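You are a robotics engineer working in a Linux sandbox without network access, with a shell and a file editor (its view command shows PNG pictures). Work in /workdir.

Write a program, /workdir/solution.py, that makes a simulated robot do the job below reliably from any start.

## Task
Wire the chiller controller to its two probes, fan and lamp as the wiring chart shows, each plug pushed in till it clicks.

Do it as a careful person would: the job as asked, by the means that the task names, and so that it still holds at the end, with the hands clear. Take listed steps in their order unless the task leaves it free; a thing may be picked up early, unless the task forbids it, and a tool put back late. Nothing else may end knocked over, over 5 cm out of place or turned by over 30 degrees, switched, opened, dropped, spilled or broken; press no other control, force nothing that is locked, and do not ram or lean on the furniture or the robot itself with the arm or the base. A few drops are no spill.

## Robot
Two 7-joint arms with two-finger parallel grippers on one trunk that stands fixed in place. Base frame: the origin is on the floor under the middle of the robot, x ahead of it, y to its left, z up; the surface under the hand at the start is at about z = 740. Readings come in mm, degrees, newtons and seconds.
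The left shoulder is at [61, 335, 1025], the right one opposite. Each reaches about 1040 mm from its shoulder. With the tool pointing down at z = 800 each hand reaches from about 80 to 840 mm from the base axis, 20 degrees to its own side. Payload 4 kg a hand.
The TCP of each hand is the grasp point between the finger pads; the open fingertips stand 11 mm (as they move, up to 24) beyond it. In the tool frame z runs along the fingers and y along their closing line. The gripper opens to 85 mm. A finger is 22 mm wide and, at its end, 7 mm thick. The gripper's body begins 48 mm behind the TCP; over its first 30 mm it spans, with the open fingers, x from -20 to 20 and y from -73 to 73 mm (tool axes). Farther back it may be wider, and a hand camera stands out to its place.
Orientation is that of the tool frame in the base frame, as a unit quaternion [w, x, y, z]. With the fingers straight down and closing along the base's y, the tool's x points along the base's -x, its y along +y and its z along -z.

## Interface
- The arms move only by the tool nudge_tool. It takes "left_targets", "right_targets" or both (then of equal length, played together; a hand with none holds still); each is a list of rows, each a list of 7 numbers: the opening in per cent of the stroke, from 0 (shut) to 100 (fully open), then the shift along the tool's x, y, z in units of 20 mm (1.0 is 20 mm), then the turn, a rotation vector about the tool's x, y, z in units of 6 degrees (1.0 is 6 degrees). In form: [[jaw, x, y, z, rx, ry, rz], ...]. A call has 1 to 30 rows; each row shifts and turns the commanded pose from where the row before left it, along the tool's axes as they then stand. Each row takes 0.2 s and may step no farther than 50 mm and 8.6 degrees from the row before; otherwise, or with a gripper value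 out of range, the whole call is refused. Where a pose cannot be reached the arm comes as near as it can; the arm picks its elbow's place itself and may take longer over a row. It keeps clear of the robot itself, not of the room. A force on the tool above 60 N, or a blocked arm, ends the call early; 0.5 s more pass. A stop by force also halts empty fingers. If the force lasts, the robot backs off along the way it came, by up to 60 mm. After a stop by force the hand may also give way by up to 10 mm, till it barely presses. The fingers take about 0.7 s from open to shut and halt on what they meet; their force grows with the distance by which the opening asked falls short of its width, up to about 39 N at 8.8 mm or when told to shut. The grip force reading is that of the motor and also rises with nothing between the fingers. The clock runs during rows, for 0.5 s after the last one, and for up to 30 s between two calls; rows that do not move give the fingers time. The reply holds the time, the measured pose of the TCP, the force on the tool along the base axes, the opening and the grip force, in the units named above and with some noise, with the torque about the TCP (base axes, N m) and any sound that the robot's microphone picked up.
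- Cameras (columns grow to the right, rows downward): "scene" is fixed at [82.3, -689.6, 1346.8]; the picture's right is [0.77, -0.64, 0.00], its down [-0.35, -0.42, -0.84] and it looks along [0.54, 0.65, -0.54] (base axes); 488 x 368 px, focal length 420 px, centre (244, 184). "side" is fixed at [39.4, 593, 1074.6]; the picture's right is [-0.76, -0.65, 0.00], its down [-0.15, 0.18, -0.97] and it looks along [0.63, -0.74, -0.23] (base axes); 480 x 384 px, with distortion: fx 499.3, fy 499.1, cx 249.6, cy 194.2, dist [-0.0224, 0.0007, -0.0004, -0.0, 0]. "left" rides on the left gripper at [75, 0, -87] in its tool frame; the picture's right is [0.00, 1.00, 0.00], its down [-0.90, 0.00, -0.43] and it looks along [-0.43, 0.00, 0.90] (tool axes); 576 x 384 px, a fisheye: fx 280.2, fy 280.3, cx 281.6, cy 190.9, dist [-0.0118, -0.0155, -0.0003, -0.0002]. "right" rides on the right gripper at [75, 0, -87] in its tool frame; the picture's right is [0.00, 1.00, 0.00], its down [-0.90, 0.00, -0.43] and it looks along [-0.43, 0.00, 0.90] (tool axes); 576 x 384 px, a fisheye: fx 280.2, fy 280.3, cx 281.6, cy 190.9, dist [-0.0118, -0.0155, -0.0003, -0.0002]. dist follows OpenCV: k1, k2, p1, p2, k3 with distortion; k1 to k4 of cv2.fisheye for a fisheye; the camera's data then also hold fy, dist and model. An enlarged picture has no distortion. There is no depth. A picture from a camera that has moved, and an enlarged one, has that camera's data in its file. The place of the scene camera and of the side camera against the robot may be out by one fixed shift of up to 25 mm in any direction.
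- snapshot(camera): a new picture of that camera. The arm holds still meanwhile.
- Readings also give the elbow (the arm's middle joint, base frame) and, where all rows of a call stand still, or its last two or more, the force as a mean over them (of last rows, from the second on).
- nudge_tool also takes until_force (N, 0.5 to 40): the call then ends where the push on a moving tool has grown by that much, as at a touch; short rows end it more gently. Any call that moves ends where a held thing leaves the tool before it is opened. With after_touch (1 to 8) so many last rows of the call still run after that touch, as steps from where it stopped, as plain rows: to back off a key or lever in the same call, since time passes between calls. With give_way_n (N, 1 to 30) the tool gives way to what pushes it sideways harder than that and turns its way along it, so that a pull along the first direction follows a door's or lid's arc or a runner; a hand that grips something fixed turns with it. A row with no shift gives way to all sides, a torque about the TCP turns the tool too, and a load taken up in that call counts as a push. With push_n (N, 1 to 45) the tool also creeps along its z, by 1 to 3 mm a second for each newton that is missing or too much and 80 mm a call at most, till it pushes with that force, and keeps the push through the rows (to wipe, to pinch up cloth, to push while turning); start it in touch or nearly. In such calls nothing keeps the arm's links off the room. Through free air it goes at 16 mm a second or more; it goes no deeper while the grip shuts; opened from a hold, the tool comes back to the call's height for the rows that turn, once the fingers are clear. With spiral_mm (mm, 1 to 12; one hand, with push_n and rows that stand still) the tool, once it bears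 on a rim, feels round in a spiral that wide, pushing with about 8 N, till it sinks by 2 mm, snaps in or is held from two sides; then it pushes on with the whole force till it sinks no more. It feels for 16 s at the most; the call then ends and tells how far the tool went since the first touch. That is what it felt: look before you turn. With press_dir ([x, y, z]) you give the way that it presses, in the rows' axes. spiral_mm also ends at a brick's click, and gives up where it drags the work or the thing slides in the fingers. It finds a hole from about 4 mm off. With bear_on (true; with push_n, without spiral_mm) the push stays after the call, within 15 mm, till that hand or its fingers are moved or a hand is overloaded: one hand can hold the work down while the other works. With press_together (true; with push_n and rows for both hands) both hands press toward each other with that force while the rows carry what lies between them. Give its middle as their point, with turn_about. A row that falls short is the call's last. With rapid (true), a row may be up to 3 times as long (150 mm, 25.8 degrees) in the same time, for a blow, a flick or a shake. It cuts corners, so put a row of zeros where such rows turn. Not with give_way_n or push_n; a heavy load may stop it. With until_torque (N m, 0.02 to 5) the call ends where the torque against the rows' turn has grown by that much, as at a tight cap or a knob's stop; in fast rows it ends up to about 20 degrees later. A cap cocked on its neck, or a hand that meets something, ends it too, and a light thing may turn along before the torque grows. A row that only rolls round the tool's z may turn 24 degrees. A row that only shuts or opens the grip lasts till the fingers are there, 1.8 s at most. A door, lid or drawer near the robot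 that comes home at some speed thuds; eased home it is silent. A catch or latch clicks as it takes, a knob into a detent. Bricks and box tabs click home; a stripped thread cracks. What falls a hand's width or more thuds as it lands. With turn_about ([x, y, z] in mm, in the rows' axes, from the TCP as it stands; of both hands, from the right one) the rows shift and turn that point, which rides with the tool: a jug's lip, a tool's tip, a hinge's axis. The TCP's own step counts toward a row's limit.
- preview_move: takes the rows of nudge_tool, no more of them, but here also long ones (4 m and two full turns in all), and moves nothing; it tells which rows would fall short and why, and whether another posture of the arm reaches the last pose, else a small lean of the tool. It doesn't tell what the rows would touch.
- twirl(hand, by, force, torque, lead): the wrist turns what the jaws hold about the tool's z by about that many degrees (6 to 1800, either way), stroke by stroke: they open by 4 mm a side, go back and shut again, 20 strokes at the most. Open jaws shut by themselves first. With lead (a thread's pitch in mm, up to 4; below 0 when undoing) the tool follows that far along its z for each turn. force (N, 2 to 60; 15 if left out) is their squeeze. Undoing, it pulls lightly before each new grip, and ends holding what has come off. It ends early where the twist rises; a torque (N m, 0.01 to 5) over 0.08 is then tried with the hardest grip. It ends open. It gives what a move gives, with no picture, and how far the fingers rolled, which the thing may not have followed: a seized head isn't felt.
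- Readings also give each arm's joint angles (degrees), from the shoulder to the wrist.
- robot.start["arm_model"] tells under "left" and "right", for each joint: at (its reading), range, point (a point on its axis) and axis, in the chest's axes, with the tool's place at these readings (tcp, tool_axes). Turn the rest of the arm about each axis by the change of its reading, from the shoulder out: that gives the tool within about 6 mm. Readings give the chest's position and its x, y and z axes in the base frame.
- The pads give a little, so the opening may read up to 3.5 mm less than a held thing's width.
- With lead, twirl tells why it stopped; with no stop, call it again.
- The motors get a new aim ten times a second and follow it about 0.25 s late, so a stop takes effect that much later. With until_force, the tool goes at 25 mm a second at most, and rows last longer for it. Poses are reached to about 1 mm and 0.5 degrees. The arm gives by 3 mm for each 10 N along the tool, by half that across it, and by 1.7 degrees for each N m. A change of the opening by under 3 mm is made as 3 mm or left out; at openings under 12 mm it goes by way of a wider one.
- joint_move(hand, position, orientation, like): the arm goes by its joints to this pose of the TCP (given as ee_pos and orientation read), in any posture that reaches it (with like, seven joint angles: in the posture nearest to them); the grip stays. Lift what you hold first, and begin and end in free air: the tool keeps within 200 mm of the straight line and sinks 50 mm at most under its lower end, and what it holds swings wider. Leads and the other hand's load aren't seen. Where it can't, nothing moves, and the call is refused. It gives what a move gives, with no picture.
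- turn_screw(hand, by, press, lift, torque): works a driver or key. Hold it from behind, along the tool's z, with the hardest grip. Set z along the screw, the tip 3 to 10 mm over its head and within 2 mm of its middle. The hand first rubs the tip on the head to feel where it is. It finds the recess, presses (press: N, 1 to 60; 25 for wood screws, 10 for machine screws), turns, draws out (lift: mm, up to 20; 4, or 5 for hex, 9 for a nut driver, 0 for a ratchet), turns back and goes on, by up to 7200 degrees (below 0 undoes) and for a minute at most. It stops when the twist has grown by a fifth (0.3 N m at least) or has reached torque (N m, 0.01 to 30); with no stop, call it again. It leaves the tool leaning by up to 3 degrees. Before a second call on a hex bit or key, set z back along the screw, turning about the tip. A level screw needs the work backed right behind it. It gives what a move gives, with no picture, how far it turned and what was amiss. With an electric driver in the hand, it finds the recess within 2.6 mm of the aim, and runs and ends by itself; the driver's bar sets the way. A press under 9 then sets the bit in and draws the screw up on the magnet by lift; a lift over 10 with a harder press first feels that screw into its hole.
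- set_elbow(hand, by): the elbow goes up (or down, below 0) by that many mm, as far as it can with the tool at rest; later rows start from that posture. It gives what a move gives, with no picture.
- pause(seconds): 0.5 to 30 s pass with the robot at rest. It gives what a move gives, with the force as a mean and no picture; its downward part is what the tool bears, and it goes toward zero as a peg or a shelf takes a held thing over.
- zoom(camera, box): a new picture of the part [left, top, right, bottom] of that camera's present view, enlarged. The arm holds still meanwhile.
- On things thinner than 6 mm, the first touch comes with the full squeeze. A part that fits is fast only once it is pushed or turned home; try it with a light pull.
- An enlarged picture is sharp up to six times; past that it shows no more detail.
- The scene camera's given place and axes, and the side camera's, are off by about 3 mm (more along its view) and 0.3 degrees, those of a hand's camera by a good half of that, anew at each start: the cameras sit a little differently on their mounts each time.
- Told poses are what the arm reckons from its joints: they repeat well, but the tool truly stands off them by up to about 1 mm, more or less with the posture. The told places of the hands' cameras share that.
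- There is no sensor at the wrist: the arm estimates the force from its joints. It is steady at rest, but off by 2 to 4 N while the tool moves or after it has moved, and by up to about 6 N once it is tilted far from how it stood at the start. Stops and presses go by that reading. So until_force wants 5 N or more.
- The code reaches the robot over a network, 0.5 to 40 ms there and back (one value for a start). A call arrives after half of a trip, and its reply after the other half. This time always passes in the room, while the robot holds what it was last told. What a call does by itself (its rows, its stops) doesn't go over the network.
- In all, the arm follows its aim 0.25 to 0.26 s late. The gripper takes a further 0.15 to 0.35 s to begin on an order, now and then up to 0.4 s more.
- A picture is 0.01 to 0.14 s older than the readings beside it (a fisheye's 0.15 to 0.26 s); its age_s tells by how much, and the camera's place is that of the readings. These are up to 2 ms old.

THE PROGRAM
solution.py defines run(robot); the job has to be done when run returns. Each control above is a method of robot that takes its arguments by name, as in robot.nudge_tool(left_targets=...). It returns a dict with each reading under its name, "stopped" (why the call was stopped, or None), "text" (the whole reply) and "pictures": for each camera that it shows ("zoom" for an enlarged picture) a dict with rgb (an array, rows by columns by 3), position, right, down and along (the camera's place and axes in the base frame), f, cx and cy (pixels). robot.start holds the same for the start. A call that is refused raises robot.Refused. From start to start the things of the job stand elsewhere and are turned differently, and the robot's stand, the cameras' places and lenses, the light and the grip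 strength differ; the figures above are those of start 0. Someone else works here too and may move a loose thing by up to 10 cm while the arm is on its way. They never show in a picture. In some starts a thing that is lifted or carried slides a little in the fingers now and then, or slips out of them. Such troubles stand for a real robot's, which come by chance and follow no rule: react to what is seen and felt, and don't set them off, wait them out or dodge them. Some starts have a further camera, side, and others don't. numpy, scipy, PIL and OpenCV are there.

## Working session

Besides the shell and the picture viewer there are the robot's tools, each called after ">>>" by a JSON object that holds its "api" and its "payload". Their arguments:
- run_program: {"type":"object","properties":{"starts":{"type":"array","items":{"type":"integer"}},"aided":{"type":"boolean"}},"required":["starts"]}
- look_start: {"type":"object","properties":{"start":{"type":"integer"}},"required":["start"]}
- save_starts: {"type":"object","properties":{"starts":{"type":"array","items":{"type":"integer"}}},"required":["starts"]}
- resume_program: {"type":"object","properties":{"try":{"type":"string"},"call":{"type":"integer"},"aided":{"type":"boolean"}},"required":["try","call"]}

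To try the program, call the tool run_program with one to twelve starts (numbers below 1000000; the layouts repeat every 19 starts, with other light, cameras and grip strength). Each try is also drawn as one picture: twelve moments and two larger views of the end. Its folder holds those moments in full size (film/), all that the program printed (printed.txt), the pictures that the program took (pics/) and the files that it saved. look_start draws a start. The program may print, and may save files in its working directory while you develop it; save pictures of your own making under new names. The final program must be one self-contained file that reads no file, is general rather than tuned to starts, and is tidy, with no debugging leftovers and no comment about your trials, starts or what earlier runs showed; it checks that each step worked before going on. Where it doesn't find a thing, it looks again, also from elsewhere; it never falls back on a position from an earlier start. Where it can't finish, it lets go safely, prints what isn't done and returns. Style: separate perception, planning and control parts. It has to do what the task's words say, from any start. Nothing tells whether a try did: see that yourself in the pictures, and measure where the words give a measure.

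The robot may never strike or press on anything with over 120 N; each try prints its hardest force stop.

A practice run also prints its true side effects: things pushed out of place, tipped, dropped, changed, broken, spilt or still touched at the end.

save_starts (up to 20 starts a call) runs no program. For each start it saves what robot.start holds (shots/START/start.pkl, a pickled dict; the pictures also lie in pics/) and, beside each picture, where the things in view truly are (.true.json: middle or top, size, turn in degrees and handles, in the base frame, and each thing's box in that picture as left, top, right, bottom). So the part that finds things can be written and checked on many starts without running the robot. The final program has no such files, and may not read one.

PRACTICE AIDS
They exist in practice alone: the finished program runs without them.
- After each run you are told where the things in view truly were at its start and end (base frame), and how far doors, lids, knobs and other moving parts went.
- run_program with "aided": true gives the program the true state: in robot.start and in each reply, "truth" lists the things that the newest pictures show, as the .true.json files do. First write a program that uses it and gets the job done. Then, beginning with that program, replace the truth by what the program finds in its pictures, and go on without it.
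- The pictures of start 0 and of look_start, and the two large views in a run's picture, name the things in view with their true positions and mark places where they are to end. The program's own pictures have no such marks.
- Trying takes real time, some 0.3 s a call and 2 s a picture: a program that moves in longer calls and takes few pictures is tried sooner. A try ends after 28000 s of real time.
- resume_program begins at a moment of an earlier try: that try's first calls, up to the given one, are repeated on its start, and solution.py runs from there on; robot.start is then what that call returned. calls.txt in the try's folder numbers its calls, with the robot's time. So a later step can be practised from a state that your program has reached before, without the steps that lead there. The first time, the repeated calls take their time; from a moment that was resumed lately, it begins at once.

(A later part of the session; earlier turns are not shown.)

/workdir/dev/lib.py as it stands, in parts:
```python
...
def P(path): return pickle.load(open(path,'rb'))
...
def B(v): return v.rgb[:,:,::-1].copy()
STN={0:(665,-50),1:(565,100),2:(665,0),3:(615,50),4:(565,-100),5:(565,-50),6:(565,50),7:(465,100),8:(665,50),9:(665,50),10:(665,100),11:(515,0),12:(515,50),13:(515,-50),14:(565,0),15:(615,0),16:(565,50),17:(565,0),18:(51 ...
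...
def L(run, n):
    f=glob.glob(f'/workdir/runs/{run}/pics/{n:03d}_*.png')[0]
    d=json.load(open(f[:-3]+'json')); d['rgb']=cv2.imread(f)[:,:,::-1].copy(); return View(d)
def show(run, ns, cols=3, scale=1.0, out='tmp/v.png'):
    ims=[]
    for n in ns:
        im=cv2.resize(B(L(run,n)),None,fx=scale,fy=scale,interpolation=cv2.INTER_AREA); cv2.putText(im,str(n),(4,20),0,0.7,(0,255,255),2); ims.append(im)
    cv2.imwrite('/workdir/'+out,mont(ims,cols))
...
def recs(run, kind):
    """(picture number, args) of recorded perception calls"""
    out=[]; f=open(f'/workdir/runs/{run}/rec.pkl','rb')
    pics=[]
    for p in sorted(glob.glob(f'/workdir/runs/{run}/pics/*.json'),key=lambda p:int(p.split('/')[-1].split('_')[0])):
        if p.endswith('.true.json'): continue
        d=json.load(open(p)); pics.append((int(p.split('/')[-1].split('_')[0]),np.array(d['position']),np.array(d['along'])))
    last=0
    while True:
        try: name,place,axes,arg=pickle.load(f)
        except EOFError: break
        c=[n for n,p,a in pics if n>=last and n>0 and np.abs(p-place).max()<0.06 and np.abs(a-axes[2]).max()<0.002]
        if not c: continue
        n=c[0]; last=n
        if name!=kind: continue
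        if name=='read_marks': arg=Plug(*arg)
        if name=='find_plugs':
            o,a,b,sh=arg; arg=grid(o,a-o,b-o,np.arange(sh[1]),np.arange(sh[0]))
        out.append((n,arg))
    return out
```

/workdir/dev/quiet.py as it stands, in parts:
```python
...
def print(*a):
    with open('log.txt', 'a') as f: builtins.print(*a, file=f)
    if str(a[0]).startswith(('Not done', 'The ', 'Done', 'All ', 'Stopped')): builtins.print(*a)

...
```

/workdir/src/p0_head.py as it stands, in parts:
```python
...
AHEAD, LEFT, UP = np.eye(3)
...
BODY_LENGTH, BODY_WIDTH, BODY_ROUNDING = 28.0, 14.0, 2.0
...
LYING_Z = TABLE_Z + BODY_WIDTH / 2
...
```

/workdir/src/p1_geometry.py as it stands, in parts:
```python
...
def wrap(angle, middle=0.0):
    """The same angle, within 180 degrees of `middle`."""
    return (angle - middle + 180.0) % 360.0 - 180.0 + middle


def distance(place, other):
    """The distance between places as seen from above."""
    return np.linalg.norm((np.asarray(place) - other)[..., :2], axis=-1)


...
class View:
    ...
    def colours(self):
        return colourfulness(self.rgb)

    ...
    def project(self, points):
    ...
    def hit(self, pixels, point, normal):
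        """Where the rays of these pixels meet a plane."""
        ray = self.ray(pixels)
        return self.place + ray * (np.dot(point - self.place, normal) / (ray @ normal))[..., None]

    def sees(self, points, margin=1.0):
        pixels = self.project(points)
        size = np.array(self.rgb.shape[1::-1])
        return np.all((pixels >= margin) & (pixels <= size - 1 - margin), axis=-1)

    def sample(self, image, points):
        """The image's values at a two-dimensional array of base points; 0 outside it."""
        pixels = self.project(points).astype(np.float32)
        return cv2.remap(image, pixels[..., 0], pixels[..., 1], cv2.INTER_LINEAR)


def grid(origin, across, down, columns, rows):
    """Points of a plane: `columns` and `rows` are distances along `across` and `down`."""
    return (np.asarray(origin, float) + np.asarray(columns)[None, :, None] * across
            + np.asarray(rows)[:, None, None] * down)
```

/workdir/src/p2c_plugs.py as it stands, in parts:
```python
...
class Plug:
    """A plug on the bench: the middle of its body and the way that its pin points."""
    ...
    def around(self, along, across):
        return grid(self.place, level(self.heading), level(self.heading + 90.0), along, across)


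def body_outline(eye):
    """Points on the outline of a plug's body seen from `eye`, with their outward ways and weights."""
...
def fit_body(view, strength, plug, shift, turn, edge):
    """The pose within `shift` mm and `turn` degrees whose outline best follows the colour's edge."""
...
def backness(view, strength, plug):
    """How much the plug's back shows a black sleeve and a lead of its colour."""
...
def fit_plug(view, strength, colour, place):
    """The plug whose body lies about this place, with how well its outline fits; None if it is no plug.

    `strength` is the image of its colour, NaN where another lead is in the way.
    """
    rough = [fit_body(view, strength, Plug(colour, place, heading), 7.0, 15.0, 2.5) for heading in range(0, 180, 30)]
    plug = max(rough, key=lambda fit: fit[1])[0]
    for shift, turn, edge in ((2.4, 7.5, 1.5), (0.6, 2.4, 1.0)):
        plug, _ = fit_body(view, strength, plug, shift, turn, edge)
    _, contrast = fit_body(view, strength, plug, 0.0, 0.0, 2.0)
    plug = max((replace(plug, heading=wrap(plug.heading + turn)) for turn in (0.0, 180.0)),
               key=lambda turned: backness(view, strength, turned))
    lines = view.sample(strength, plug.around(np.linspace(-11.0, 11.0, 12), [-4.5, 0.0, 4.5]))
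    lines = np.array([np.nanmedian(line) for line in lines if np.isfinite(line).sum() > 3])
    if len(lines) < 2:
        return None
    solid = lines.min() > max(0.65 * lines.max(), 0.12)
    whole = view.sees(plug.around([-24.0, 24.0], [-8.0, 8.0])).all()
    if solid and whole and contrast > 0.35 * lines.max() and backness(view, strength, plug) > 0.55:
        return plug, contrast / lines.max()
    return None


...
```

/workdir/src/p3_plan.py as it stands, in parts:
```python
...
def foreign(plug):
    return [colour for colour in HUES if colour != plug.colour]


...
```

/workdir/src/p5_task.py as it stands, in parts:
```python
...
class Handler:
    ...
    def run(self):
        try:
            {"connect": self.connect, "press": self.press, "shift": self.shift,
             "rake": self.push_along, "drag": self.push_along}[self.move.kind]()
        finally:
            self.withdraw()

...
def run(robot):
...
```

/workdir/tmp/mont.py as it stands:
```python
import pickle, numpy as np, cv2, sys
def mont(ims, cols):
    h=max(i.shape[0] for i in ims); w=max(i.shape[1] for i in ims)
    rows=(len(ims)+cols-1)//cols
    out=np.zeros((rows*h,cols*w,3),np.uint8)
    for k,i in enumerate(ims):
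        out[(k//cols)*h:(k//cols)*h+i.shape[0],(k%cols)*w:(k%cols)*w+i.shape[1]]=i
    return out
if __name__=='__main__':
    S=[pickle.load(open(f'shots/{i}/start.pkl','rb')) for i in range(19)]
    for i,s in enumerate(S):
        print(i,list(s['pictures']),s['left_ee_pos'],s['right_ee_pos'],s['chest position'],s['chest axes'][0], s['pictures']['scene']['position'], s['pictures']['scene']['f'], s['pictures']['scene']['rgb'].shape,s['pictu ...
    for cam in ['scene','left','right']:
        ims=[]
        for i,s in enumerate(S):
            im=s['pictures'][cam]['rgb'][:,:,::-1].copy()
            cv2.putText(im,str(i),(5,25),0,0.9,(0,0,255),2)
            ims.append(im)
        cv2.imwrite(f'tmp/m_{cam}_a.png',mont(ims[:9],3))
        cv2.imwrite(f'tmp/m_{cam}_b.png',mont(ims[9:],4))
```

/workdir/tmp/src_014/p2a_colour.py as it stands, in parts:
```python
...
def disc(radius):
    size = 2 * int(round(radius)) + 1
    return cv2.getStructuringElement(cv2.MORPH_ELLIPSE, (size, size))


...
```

```bash
cd /workdir && cat > tmp/t.py <<'E'
exec(open('dev/lib.py').read())
show('018_start1',[223,251,254,257,260,224],cols=2,scale=1.3)
E
python3 tmp/t.py; grep -n "see\|==" runs/018_start1/log.txt | cut -c1-220
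```

```text
3:  27.1 see y(107,236,83) b(195,-241,-88) y(52,-251,-93) b(219,252,94) r(156,162,96) r(111,-329,-82) g(44,87,72) g(162,-387,-98)
4:       == rake yellow SHELF LAMP right 0.0 0.0 2.6 [-32.   0.] 0
8:  39.3 see y(106,236,82) b(195,-241,-88) b(218,252,92) y(84,-256,-92) r(155,162,96) r(111,-329,-81) g(43,87,71) g(162,-387,-100)
9:       == rake green AIR PROBE left 0.0 0.0 2.6 [-41.   0.] 0
13:  52.3 see y(107,237,82) b(195,-241,-87) b(219,252,95) y(84,-255,-91) r(155,163,94) r(111,-329,-81) g(86,101,92) g(162,-386,-98)
14:       == connect red CASE FAN right 0.0 0.0 2.6 None None
23:  80.2 see y(106,236,83) b(196,-241,-87) b(218,252,93) y(85,-255,-92) r(154,159,79) g(86,99,93) g(163,-387,-101)
24:       == connect red PORT 1 left 0.0 0.0 2.6 None None
33: 106.8 see y(107,237,83) b(195,-241,-88) b(219,253,95) y(84,-255,-92) g(87,100,92) g(162,-386,-98)
34:       == rake green AIR PROBE left 0.0 0.0 2.6 [-24.   0.] 0
38: 119.3 see y(107,237,81) b(195,-241,-88) b(219,252,94) y(84,-255,-91) g(162,-386,-100)
39:       == connect green PORT 2 right 0.0 0.0 2.6 None None
48: 151.9 see y(107,236,80) b(196,-241,-88) b(218,252,93) y(84,-255,-92)
49:       == connect blue COIL PROBE left 0.0 0.0 2.6 None None
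58: 179.3 see y(107,236,80) b(195,-220,-93) y(83,-254,-91)
59:       == connect blue PORT 4 right 0.0 0.0 2.6 None None
68: 208.8 see y(106,236,82) y(85,-256,-92)
69:       == connect yellow PORT 3 left 0.0 0.0 2.6 None None
78: 238.4 see y(96,-247,-112) g(125,111,117)
79:       == connect yellow SHELF LAMP right 0.0 0.0 2.6 None None
88: 269.1 see 
89: 271.1 see 
90: 273.1 see 
91: 275.2 see 
```

View /workdir/tmp/v.png

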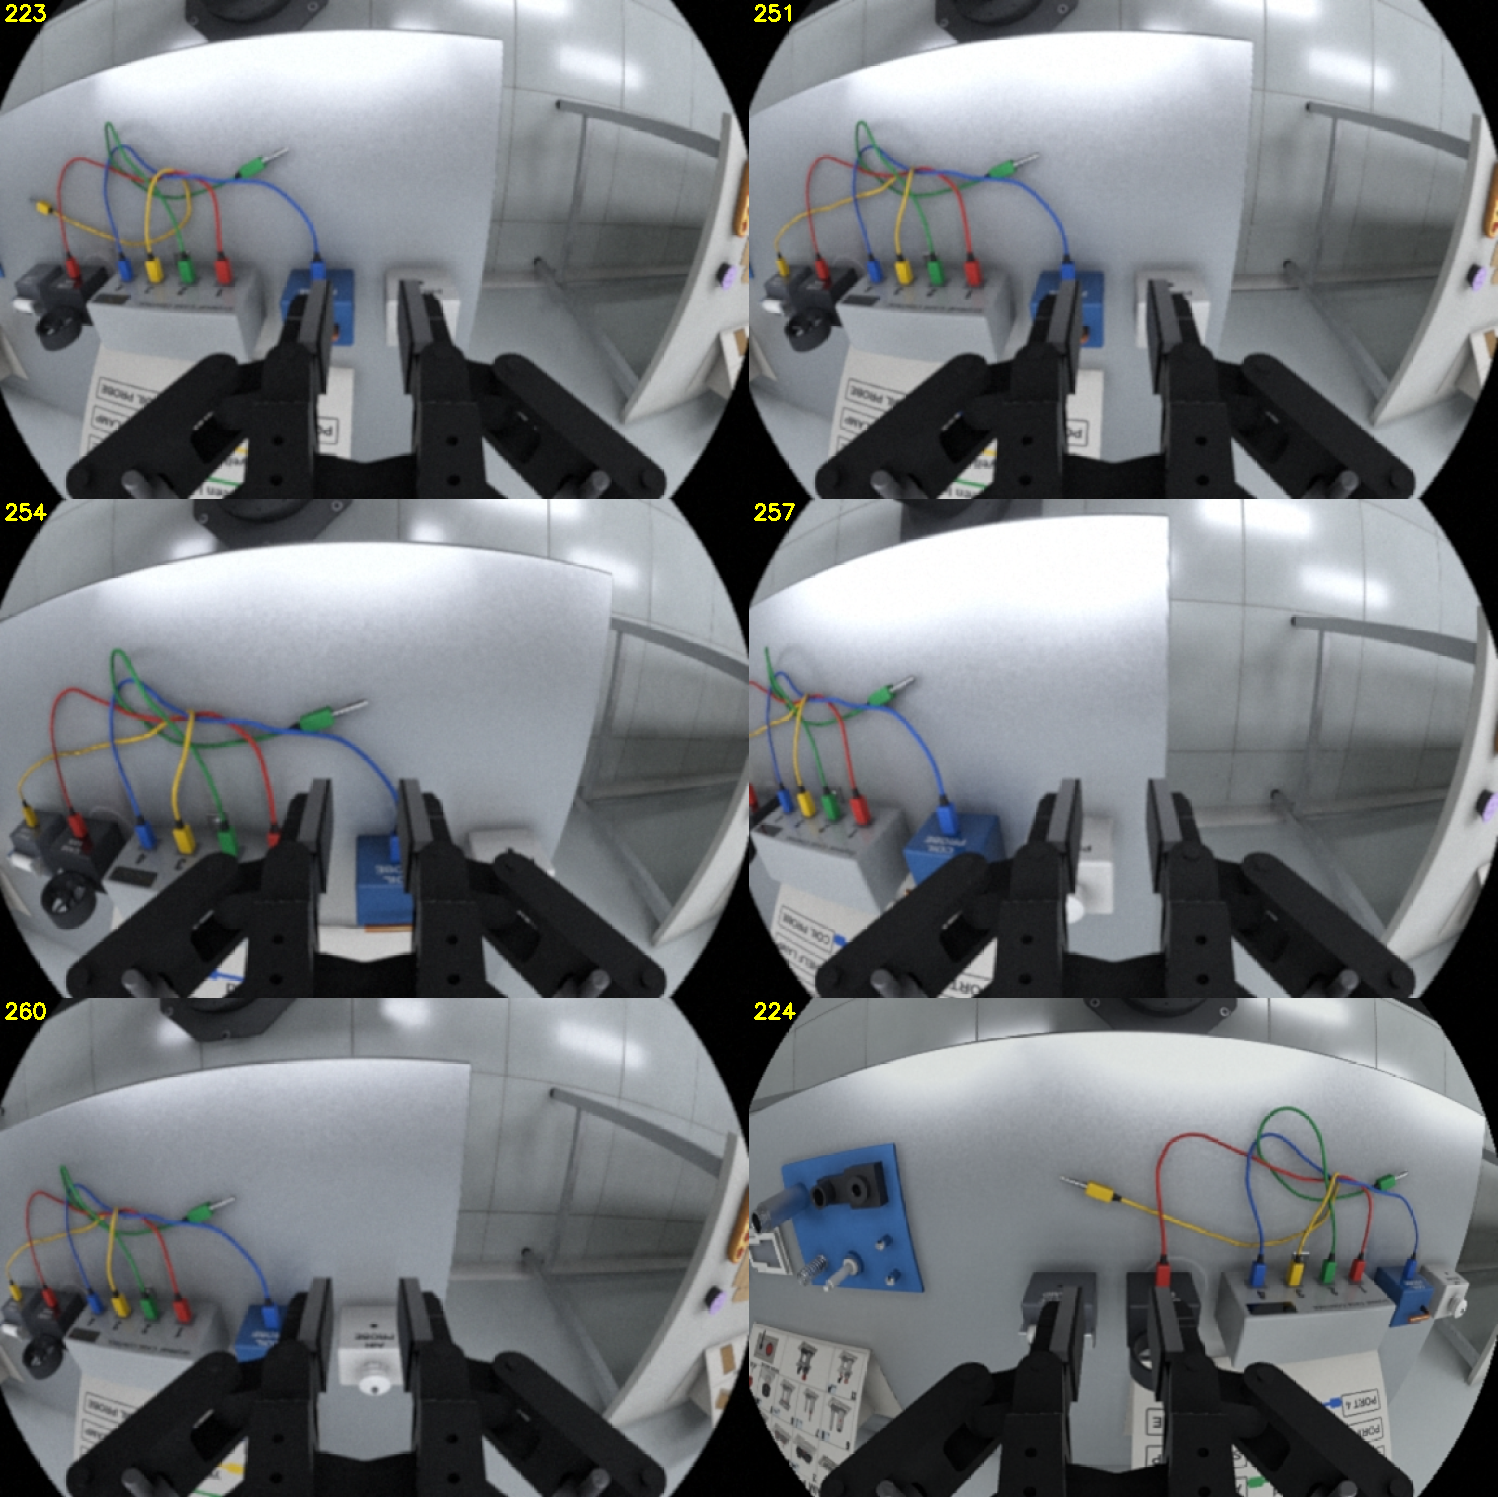

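```bash
cd /workdir && cat > tmp/t.py <<'E'
exec(open('dev/lib.py').read())
def dbg(view, colour, place):
    strength=np.where(cv2.dilate(view.foreign(colour), disc(1)) > 0.0, np.nan, view.colours[colour]).astype(np.float32)
    rough = [fit_body(view, strength, Plug(colour, place, heading), 7.0, 15.0, 2.5) for heading in range(0, 180, 30)]
    plug = max(rough, key=lambda fit: fit[1])[0]
    for shift, turn, edge in ((2.4, 7.5, 1.5), (0.6, 2.4, 1.0)):
        plug, _ = fit_body(view, strength, plug, shift, turn, edge)
    _, contrast = fit_body(view, strength, plug, 0.0, 0.0, 2.0)
    b=[backness(view,strength,replace(plug,heading=plug.heading+t)) for t in (0,180)]
    lines = view.sample(strength, plug.around(np.linspace(-11.0, 11.0, 12), [-4.5, 0.0, 4.5]))
    print(plug.place.round(), round(plug.heading), 'contrast',round(contrast,2), 'back',np.round(b,2), np.nanmedian(lines,axis=1).round(2))
    return plug
ims=[]
for n in (115,142,169,196,223,251,254,257,260):
    try: v=L('018_start1',n)
    except Exception as e: print(n,'none'); continue
    p=dbg(v,'green',np.array([440,215,LYING_Z]))
    pts=grid(np.array([440,215,LYING_Z]),LEFT,-AHEAD,np.arange(-60,60,.3),np.arange(-40,40,.3))
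    im=v.sample(B(v),pts); cv2.putText(im,str(n),(4,20),0,0.7,(0,255,255),2); ims.append(im)
cv2.imwrite('tmp/v.png',mont(ims,3))
print([n for n,a in recs('018_start1','find_plugs')])
E
python3 tmp/t.py
```

```text
115 none
142 none
169 none
[450. 207. 747.] 107 contrast 0.11 back [ 0.43 -0.02] [0.51 0.5  0.3 ]
[441. 211. 747.] 112 contrast 0.21 back [0.75 0.17] [0.46 0.51 0.41]
[443. 211. 747.] 113 contrast 0.19 back [0.34 0.1 ] [0.45 0.5  0.43]
[442. 211. 747.] 110 contrast 0.24 back [ 0.69 -0.02] [0.53 0.53 0.48]
[443. 213. 747.] 110 contrast 0.18 back [0.43 0.09] [0.45 0.5  0.46]
[443. 209. 747.] 115 contrast 0.18 back [0.36 0.  ] [0.5  0.54 0.47]
[15, 16, 19, 27, 28, 31, 39, 40, 44, 68, 69, 73, 96, 97, 101, 108, 109, 113, 139, 140, 143, 167, 168, 171, 196, 197, 200, 223, 224, 227, 251, 252, 254, 255, 257, 258, 260, 261]
```

View /workdir/tmp/v.png

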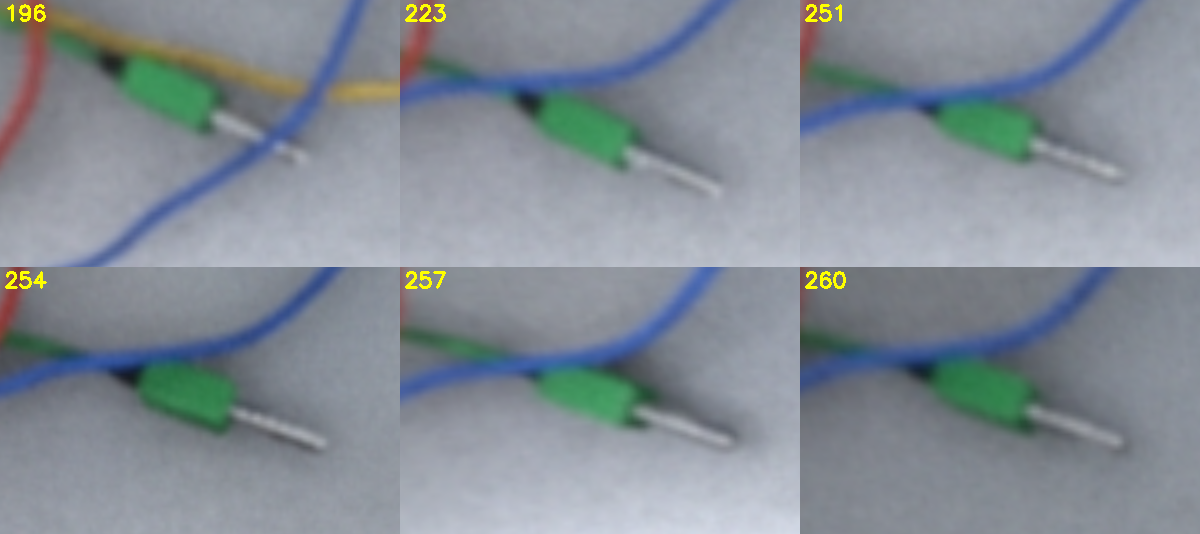

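```bash
cd /workdir && ls runs/*/rec.pkl | wc -l && cat > tmp/cands.py <<'E'
exec(open('dev/lib.py').read())
import os, warnings
warnings.simplefilter('ignore')
from multiprocessing import Pool
def cands(run):
    out=[]
    try: R=recs(run,'find_plugs')
    except Exception as e: return out
    for n,points in R:
        view=L(run,n)
        for colour, strength in view.colours.items():
            laid_flat = view.sample(strength, points)
            solid = cv2.morphologyEx(laid_flat, cv2.MORPH_OPEN, disc(4), borderValue=0.0)
            labels, count = ndimage.label(solid > np.maximum(0.14, 0.6 * ndimage.maximum_filter(laid_flat, 13)))
            unc = np.where(cv2.dilate(view.foreign(colour), disc(1)) > 0.0, np.nan, strength).astype(np.float32)
            for i in range(1,count+1):
                blob=points[labels==i]
                if not 20<len(blob)<1500: continue
                place=blob.mean(0)
                rough = [fit_body(view, unc, Plug(colour, place, heading), 7.0, 15.0, 2.5) for heading in range(0, 180, 30)]
                plug = max(rough, key=lambda fit: fit[1])[0]
                for shift, turn, edge in ((2.4, 7.5, 1.5), (0.6, 2.4, 1.0)):
                    plug, _ = fit_body(view, unc, plug, shift, turn, edge)
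                out.append(dict(run=run,n=n,colour=colour,place=plug.place,heading=plug.heading,size=len(blob),close=points.shape[1]<100))
    return out
if __name__=='__main__':
    runs=[p.split('/')[-2] for p in sorted(glob.glob('runs/*/rec.pkl')) if int(p.split('/')[-2][:3])>=13]
    with Pool(2) as pool: res=pool.map(cands,runs,1)
    res=sum(res,[]); pickle.dump(res,open('tmp/cands.pkl','wb')); print(len(runs),len(res))
E
time python3 tmp/cands.py
```

```text
21
21 3079
real	1m3.148s
user	1m56.630s
sys	0m5.294s
```

```bash
cd /workdir && cat > tmp/feat.py <<'E'
exec(open('dev/lib.py').read())
import warnings
warnings.simplefilter('ignore')
from multiprocessing import Pool
from itertools import groupby
C=P('tmp/cands.pkl')
def pinness(view, plug):
    along=np.linspace(19.0,39.0,11); across=np.arange(-8.0,8.1,0.5)
    pts=plug.around(along,across)
    light=view.sample(view.light,pts)
    col=view.sample(np.max(list(view.colours.values()),axis=0),pts)
    free=col.max(axis=0)<0.2
    if free.sum()<3: return 0.0,0.0
    prof=np.median(light[:,free],axis=1)
    k=8
    mid=prof[k:-k]; l=prof[:-2*k]; r=prof[2*k:]
    sel=np.abs(across[k:-k])<=3.0
    bright=np.minimum(mid-l,mid-r)[sel].max(); dark=np.minimum(l-mid,r-mid)[sel].max()
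    return bright,dark
def work(item):
    (run,n),cs=item
    view=L(run,n); out=[]
    for c in cs:
        colour=c['colour']
        s=np.where(cv2.dilate(view.foreign(colour), disc(1)) > 0.0, np.nan, view.colours[colour]).astype(np.float32)
        plug=Plug(colour,c['place'],c['heading'])
        _, contrast = fit_body(view, s, plug, 0.0, 0.0, 2.0)
        both=[replace(plug,heading=wrap(plug.heading+t)) for t in (0,180)]
        b=[backness(view,s,p) for p in both]
        pin=[pinness(view,p) for p in both]
        lines = view.sample(s, plug.around(np.linspace(-11.0, 11.0, 12), [-4.5, 0.0, 4.5]))
        lines = np.array([np.nanmedian(line) for line in lines if np.isfinite(line).sum() > 3])
        d=dict(c); d.update(back=b,pin=pin,nl=len(lines),lmin=lines.min() if len(lines) else 0,lmax=lines.max() if len(lines) else 1,contrast=contrast,
            whole=view.sees(plug.around([-24.0, 24.0], [-8.0, 8.0])).all())
        pts=plug.around(np.arange(-48,48,.6),np.arange(-24,24,.6)); d['crop']=view.sample(B(view),pts)
        out.append(d)
    return out
if __name__=='__main__':
    items=[(k,list(g)) for k,g in groupby(C,key=lambda c:(c['run'],c['n']))]
    with Pool(2) as pool: res=sum(pool.map(work,items,8),[])
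    pickle.dump(res,open('tmp/feat.pkl','wb'))
E
time python3 tmp/feat.py; cat > tmp/t.py <<'E'
exec(open('dev/lib.py').read())
F=P('tmp/feat.pkl')
def old(d): return d['size']>45 and d['nl']>=2 and d['lmin']>max(0.65*d['lmax'],0.12) and d['whole'] and d['contrast']>0.35*d['lmax'] and max(d['back'])>0.55
A=[d for d in F if old(d)]; R=[d for d in F if not old(d)]
print(len(A),len(R))
fr=np.array([d['pin'][int(np.argmax(d['back']))] for d in A]); bk=np.array([d['pin'][1-int(np.argmax(d['back']))] for d in A])
for nm,x in (('front bright',fr[:,0]),('front dark',fr[:,1]),('front max',fr.max(1)),('back bright',bk[:,0]),('back dark',bk[:,1])):
    print(nm,np.percentile(x,[0,1,5,25,50,75,95,99,100]))
print('back',np.percentile([max(d['back']) for d in A],[0,1,5,25,50,75,95]),'other',np.percentile([min(d['back']) for d in A],[5,25,50,75,95,99,100]))
print('contrast',np.percentile([d['contrast']/d['lmax'] for d in A],[0,1,5,25,50,75,95]))
for d in F:
    if d['run']=='018_start1' and d['n'] in (254,251,257,260) and d['colour']=='green': print({k:(np.round(v,2) if k not in('run','colour') else v) for k,v in d.items() if k!='crop'})
R=[d for d in R if d['whole'] and d['nl']>=1 and d['lmin']>0.5*d['lmax']]
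R.sort(key=lambda d:-max(b+2*p[0] for b,p in zip(d['back'],d['pin'])))
print(len(R))
ims=[]
for d in R[:120]:
    im=d['crop'].copy(); cv2.putText(im,f"b{max(d['back']):.2f} p{max(p[0] for p in d['pin']):.2f} c{d['contrast']/d['lmax']:.2f}",(1,10),0,0.36,(0,0,0),1); cv2.putText(im,f"s{d['lmin']/d['lmax']:.2f} n{d['nl']} z{d['size']}",(1,76),0,0.36,(0,0,0),1); ims.append(im)
cv2.imwrite('tmp/v.png',mont(ims,10))
E
python3 tmp/t.py
```

```text
2623 456
front bright [-0.34 -0.25 -0.19 -0.02  0.01  0.17  0.43  0.64  0.92]
front dark [-0.43 -0.11 -0.01  0.01  0.1   0.19  0.32  0.43  0.9 ]
front max [-0.05 -0.01  0.    0.02  0.16  0.27  0.45  0.65  0.92]
back bright [-0.83 -0.54 -0.39  0.    0.    0.    0.    0.03  0.21]
back dark [-0.08  0.    0.    0.    0.    0.17  0.98  1.1   1.26]
back [0.55 0.64 0.79 1.18 1.37 1.5  1.76] other [-0.3  -0.03  0.23  0.37  0.49  0.63  1.12]
contrast [0.35 0.37 0.4  0.47 0.6  0.68 0.84]
real	0m27.751s
user	0m53.348s
sys	0m1.452s
Traceback (most recent call last):
  File "/workdir/tmp/t.py", line 12, in <module>
    if d['run']=='018_start1' and d['n'] in (254,251,257,260) and d['colour']=='green': print({k:(np.round(v,2) if k not in('run','colour') else v) for k,v in d.items() if k!='crop'})
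                                                                                                  ~~~~~~~~^^^^^
numpy._core._exceptions._UFuncOutputCastingError: Cannot cast ufunc 'multiply' output from dtype('float64') to dtype('bool') with casting rule 'same_kind'
```

View /workdir/tmp/v.png

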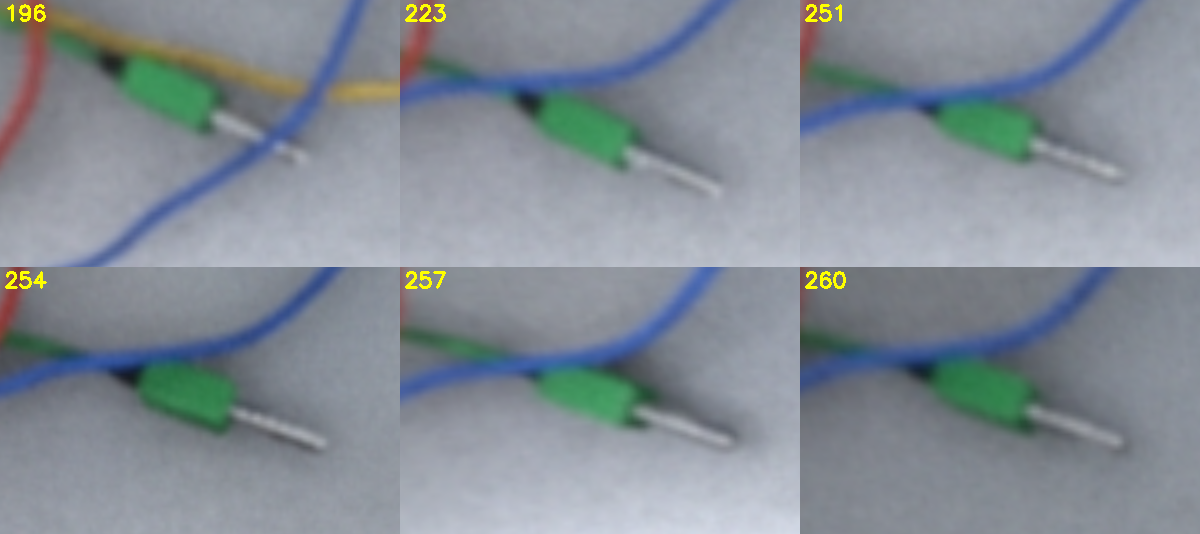

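```bash
cd /workdir && sed -i "s/if k not in('run','colour')/if k not in('run','colour','whole','close')/" tmp/t.py && python3 tmp/t.py | tail -8 | cut -c1-400
```

```text
       [-0.01,  0.02]], dtype=float32), 'nl': np.int64(3), 'lmin': np.float32(0.08), 'lmax': np.float32(0.23), 'contrast': np.float64(0.04), 'whole': np.True_}
{'run': '018_start1', 'n': np.int64(260), 'colour': 'green', 'place': array([445.26,  65.63, 747.  ]), 'heading': np.float64(80.0), 'size': np.int64(57), 'close': False, 'back': array([ 0.06, -0.34], dtype=float32), 'pin': array([[0., 0.],
       [0., 0.]]), 'nl': np.int64(2), 'lmin': np.float32(0.0), 'lmax': np.float32(0.28), 'contrast': np.float64(0.03), 'whole': np.True_}
{'run': '018_start1', 'n': np.int64(260), 'colour': 'green', 'place': array([441.76, 211.9 , 747.  ]), 'heading': np.float64(110.1), 'size': np.int64(326), 'close': False, 'back': array([ 0.85, -0.01], dtype=float32), 'pin': array([[0.3 , 0.06],
       [0.  , 0.  ]]), 'nl': np.int64(3), 'lmin': np.float32(0.45), 'lmax': np.float32(0.54), 'contrast': np.float64(0.18), 'whole': np.True_}
{'run': '018_start1', 'n': np.int64(260), 'colour': 'green', 'place': array([421.95,  31.89, 747.  ]), 'heading': np.float64(29.1), 'size': np.int64(272), 'close': False, 'back': array([0.68, 0.02], dtype=float32), 'pin': array([[0., 0.],
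       [0., 0.]]), 'nl': np.int64(3), 'lmin': np.float32(0.24), 'lmax': np.float32(0.34), 'contrast': np.float64(0.1), 'whole': np.True_}
182
```

View /workdir/tmp/v.png

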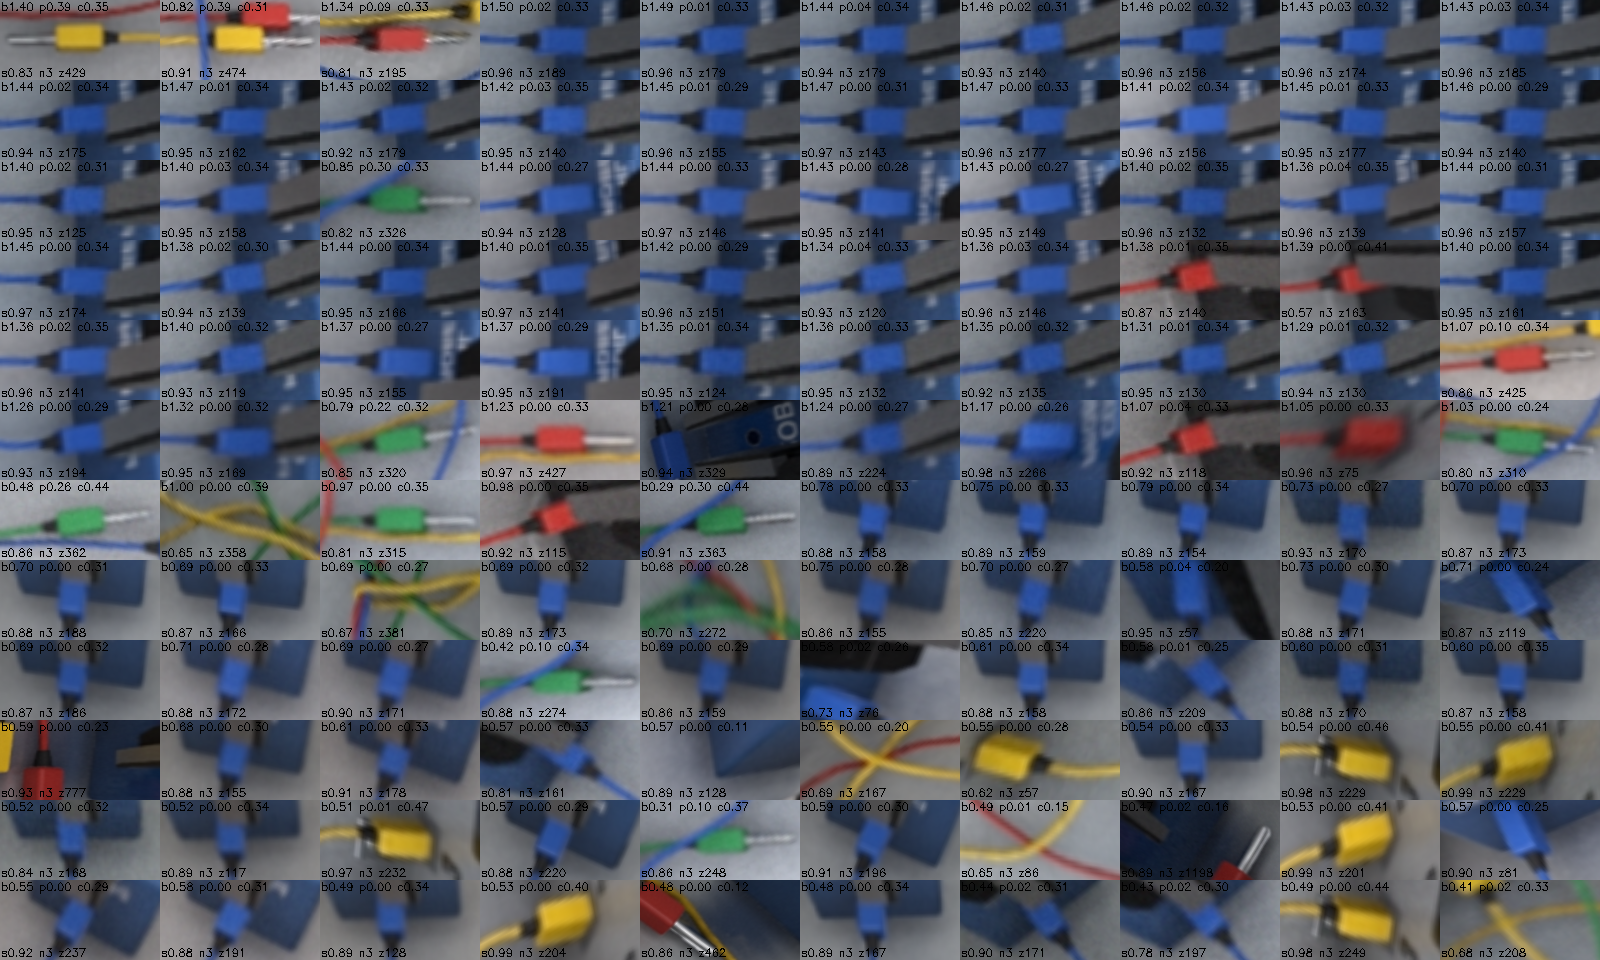

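```bash
cd /workdir && cat > tmp/feat.py <<'E'
exec(open('dev/lib.py').read())
import warnings
warnings.simplefilter('ignore')
from multiprocessing import Pool
from itertools import groupby
C=P('tmp/cands.pkl')
def contrast2(view,s,plug):
    eye = Rotation.from_euler("Z", -plug.heading, degrees=True).apply(view.place - plug.place)
    points, outward, weights = body_outline(eye)
    T=Rotation.from_euler("Z", plug.heading, degrees=True).as_matrix()
    inner,outer=(view.sample(s,(plug.place+(points+side*2.0*outward)@T.T)[None])[0] for side in(-1,1))
    d=inner-outer; vis=np.isfinite(d)@weights
    return np.nan_to_num(d)@weights/max(vis,0.6),vis
def back2(view,s,plug):
    rear = -BODY_LENGTH / 2
    sleeve = view.sample(view.light, plug.around(rear - np.linspace(3.0, 8.0, 6), np.linspace(-2.5,2.5,5)) + UP * 1.5)
    bench = view.sample(view.light, plug.around(rear - np.linspace(4.0, 20.0, 5), [-16.0, -11.0, 11.0, 16.0]))
    lead = view.sample(s, plug.around(rear - np.linspace(13.0, 41.0, 15), np.linspace(-8.0, 8.0, 17)))
    return np.percentile(bench,60)-np.percentile(sleeve,25), np.percentile(np.nan_to_num(lead).max(axis=0),70)
def work(item):
    (run,n),cs=item
    view=L(run,n); out=[]
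    face,mid=STN[int(run.split('start')[1])%19]
    for c in cs:
        colour=c['colour']
        s=np.where(cv2.dilate(view.foreign(colour), disc(1)) > 0.0, np.nan, view.colours[colour]).astype(np.float32)
        plug=Plug(colour,c['place'],c['heading'])
        _, contrast = fit_body(view, s, plug, 0.0, 0.0, 2.0)
        both=[replace(plug,heading=wrap(plug.heading+t)) for t in (0,180)]
        b=[backness(view,s,p) for p in both]
        lines = view.sample(s, plug.around(np.linspace(-11.0, 11.0, 12), [-4.5, 0.0, 4.5]))
        lines = np.array([np.nanmedian(line) for line in lines if np.isfinite(line).sum() > 3])
        seats=[view.hit(view.project(np.array([face-14,mid+v,776.])),UP*LYING_Z,UP) for v,cc in zip((290,180,72,24,-24,-72,-180,-290),'gbrgybry') if cc==colour[0]]
        d=dict(c); d.update(back=b,b2=[back2(view,s,p) for p in both],c2=contrast2(view,s,plug),nl=len(lines),lmin=lines.min() if len(lines) else 0,lmax=lines.max() if len(lines) else 1,contrast=contrast,
            whole=view.sees(plug.around([-24.0, 24.0], [-8.0, 8.0])).all(),seat=min(distance(plug.place,q) for q in seats),u=face-plug.place[0])
        pts=plug.around(np.arange(-48,48,.6),np.arange(-24,24,.6)); d['crop']=view.sample(B(view),pts)
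        out.append(d)
    return out
if __name__=='__main__':
    items=[(k,list(g)) for k,g in groupby(C,key=lambda c:(c['run'],c['n']))]
    with Pool(2) as pool: res=sum(pool.map(work,items,8),[])
    pickle.dump(res,open('tmp/feat.pkl','wb'))
E
python3 tmp/feat.py; cat > tmp/t.py <<'E'
exec(open('dev/lib.py').read())
F=[d for d in P('tmp/feat.pkl') if d['seat']>14 and d['whole'] and d['nl']>=2 and d['lmin']>0.12 and d['u']>5]
def old(d): return d['size']>45 and d['nl']>=2 and d['lmin']>max(0.65*d['lmax'],0.12) and d['whole'] and d['contrast']>0.35*d['lmax'] and max(d['back'])>0.55
for d in F:
    d['B']=[a+b for a,b in d['b2']]; d['C']=d['c2'][0]/d['lmax']; d['S']=d['lmin']/d['lmax']
    d['q']=min(d['C']/0.35,max(d['B'])/0.55, (d['S']-0.3)/0.35)
A=[d for d in F if old(d)]
print(len(F),len(A),'flips',sum(np.argmax(d['B'])!=np.argmax(d['back']) for d in A))
print('margin old',np.percentile([np.ptp(d['back']) for d in A],[0,.2,1,5,50]),'new',np.percentile([np.ptp(d['B']) for d in A],[0,.2,1,5,50]))
for k in 'CS': print(k,np.percentile([d[k] for d in A],[0,.2,1,5,50]))
print('B',np.percentile([max(d['B']) for d in A],[0,.2,1,5,50]))
F.sort(key=lambda d:d['q'])
i=[k for k,d in enumerate(F) if d['q']>0.6][0]
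ims=[]
for d in F[i:i+100]:
    im=d['crop'].copy()
    if np.argmax(d['B']): im=im[::-1,::-1].copy()
    col=(0,0,0) if old(d) else (0,0,255)
    cv2.putText(im,f"b{max(d['B']):.2f}/{min(d['B']):.2f} c{d['C']:.2f}",(1,10),0,0.36,col,1); cv2.putText(im,f"s{d['S']:.2f} q{d['q']:.2f} z{d['size']}",(1,76),0,0.36,col,1); ims.append(im)
cv2.imwrite('tmp/v.png',mont(ims,10))
E
python3 tmp/t.py
```

```text
1702 1636 flips 0
margin old [0.3  0.43 0.71 0.9  1.34] new [0.39 0.59 0.76 0.89 1.25]
C [0.51 0.53 0.55 0.58 0.67]
S [0.7  0.72 0.76 0.82 0.92]
B [0.94 1.04 1.15 1.31 1.55]
```

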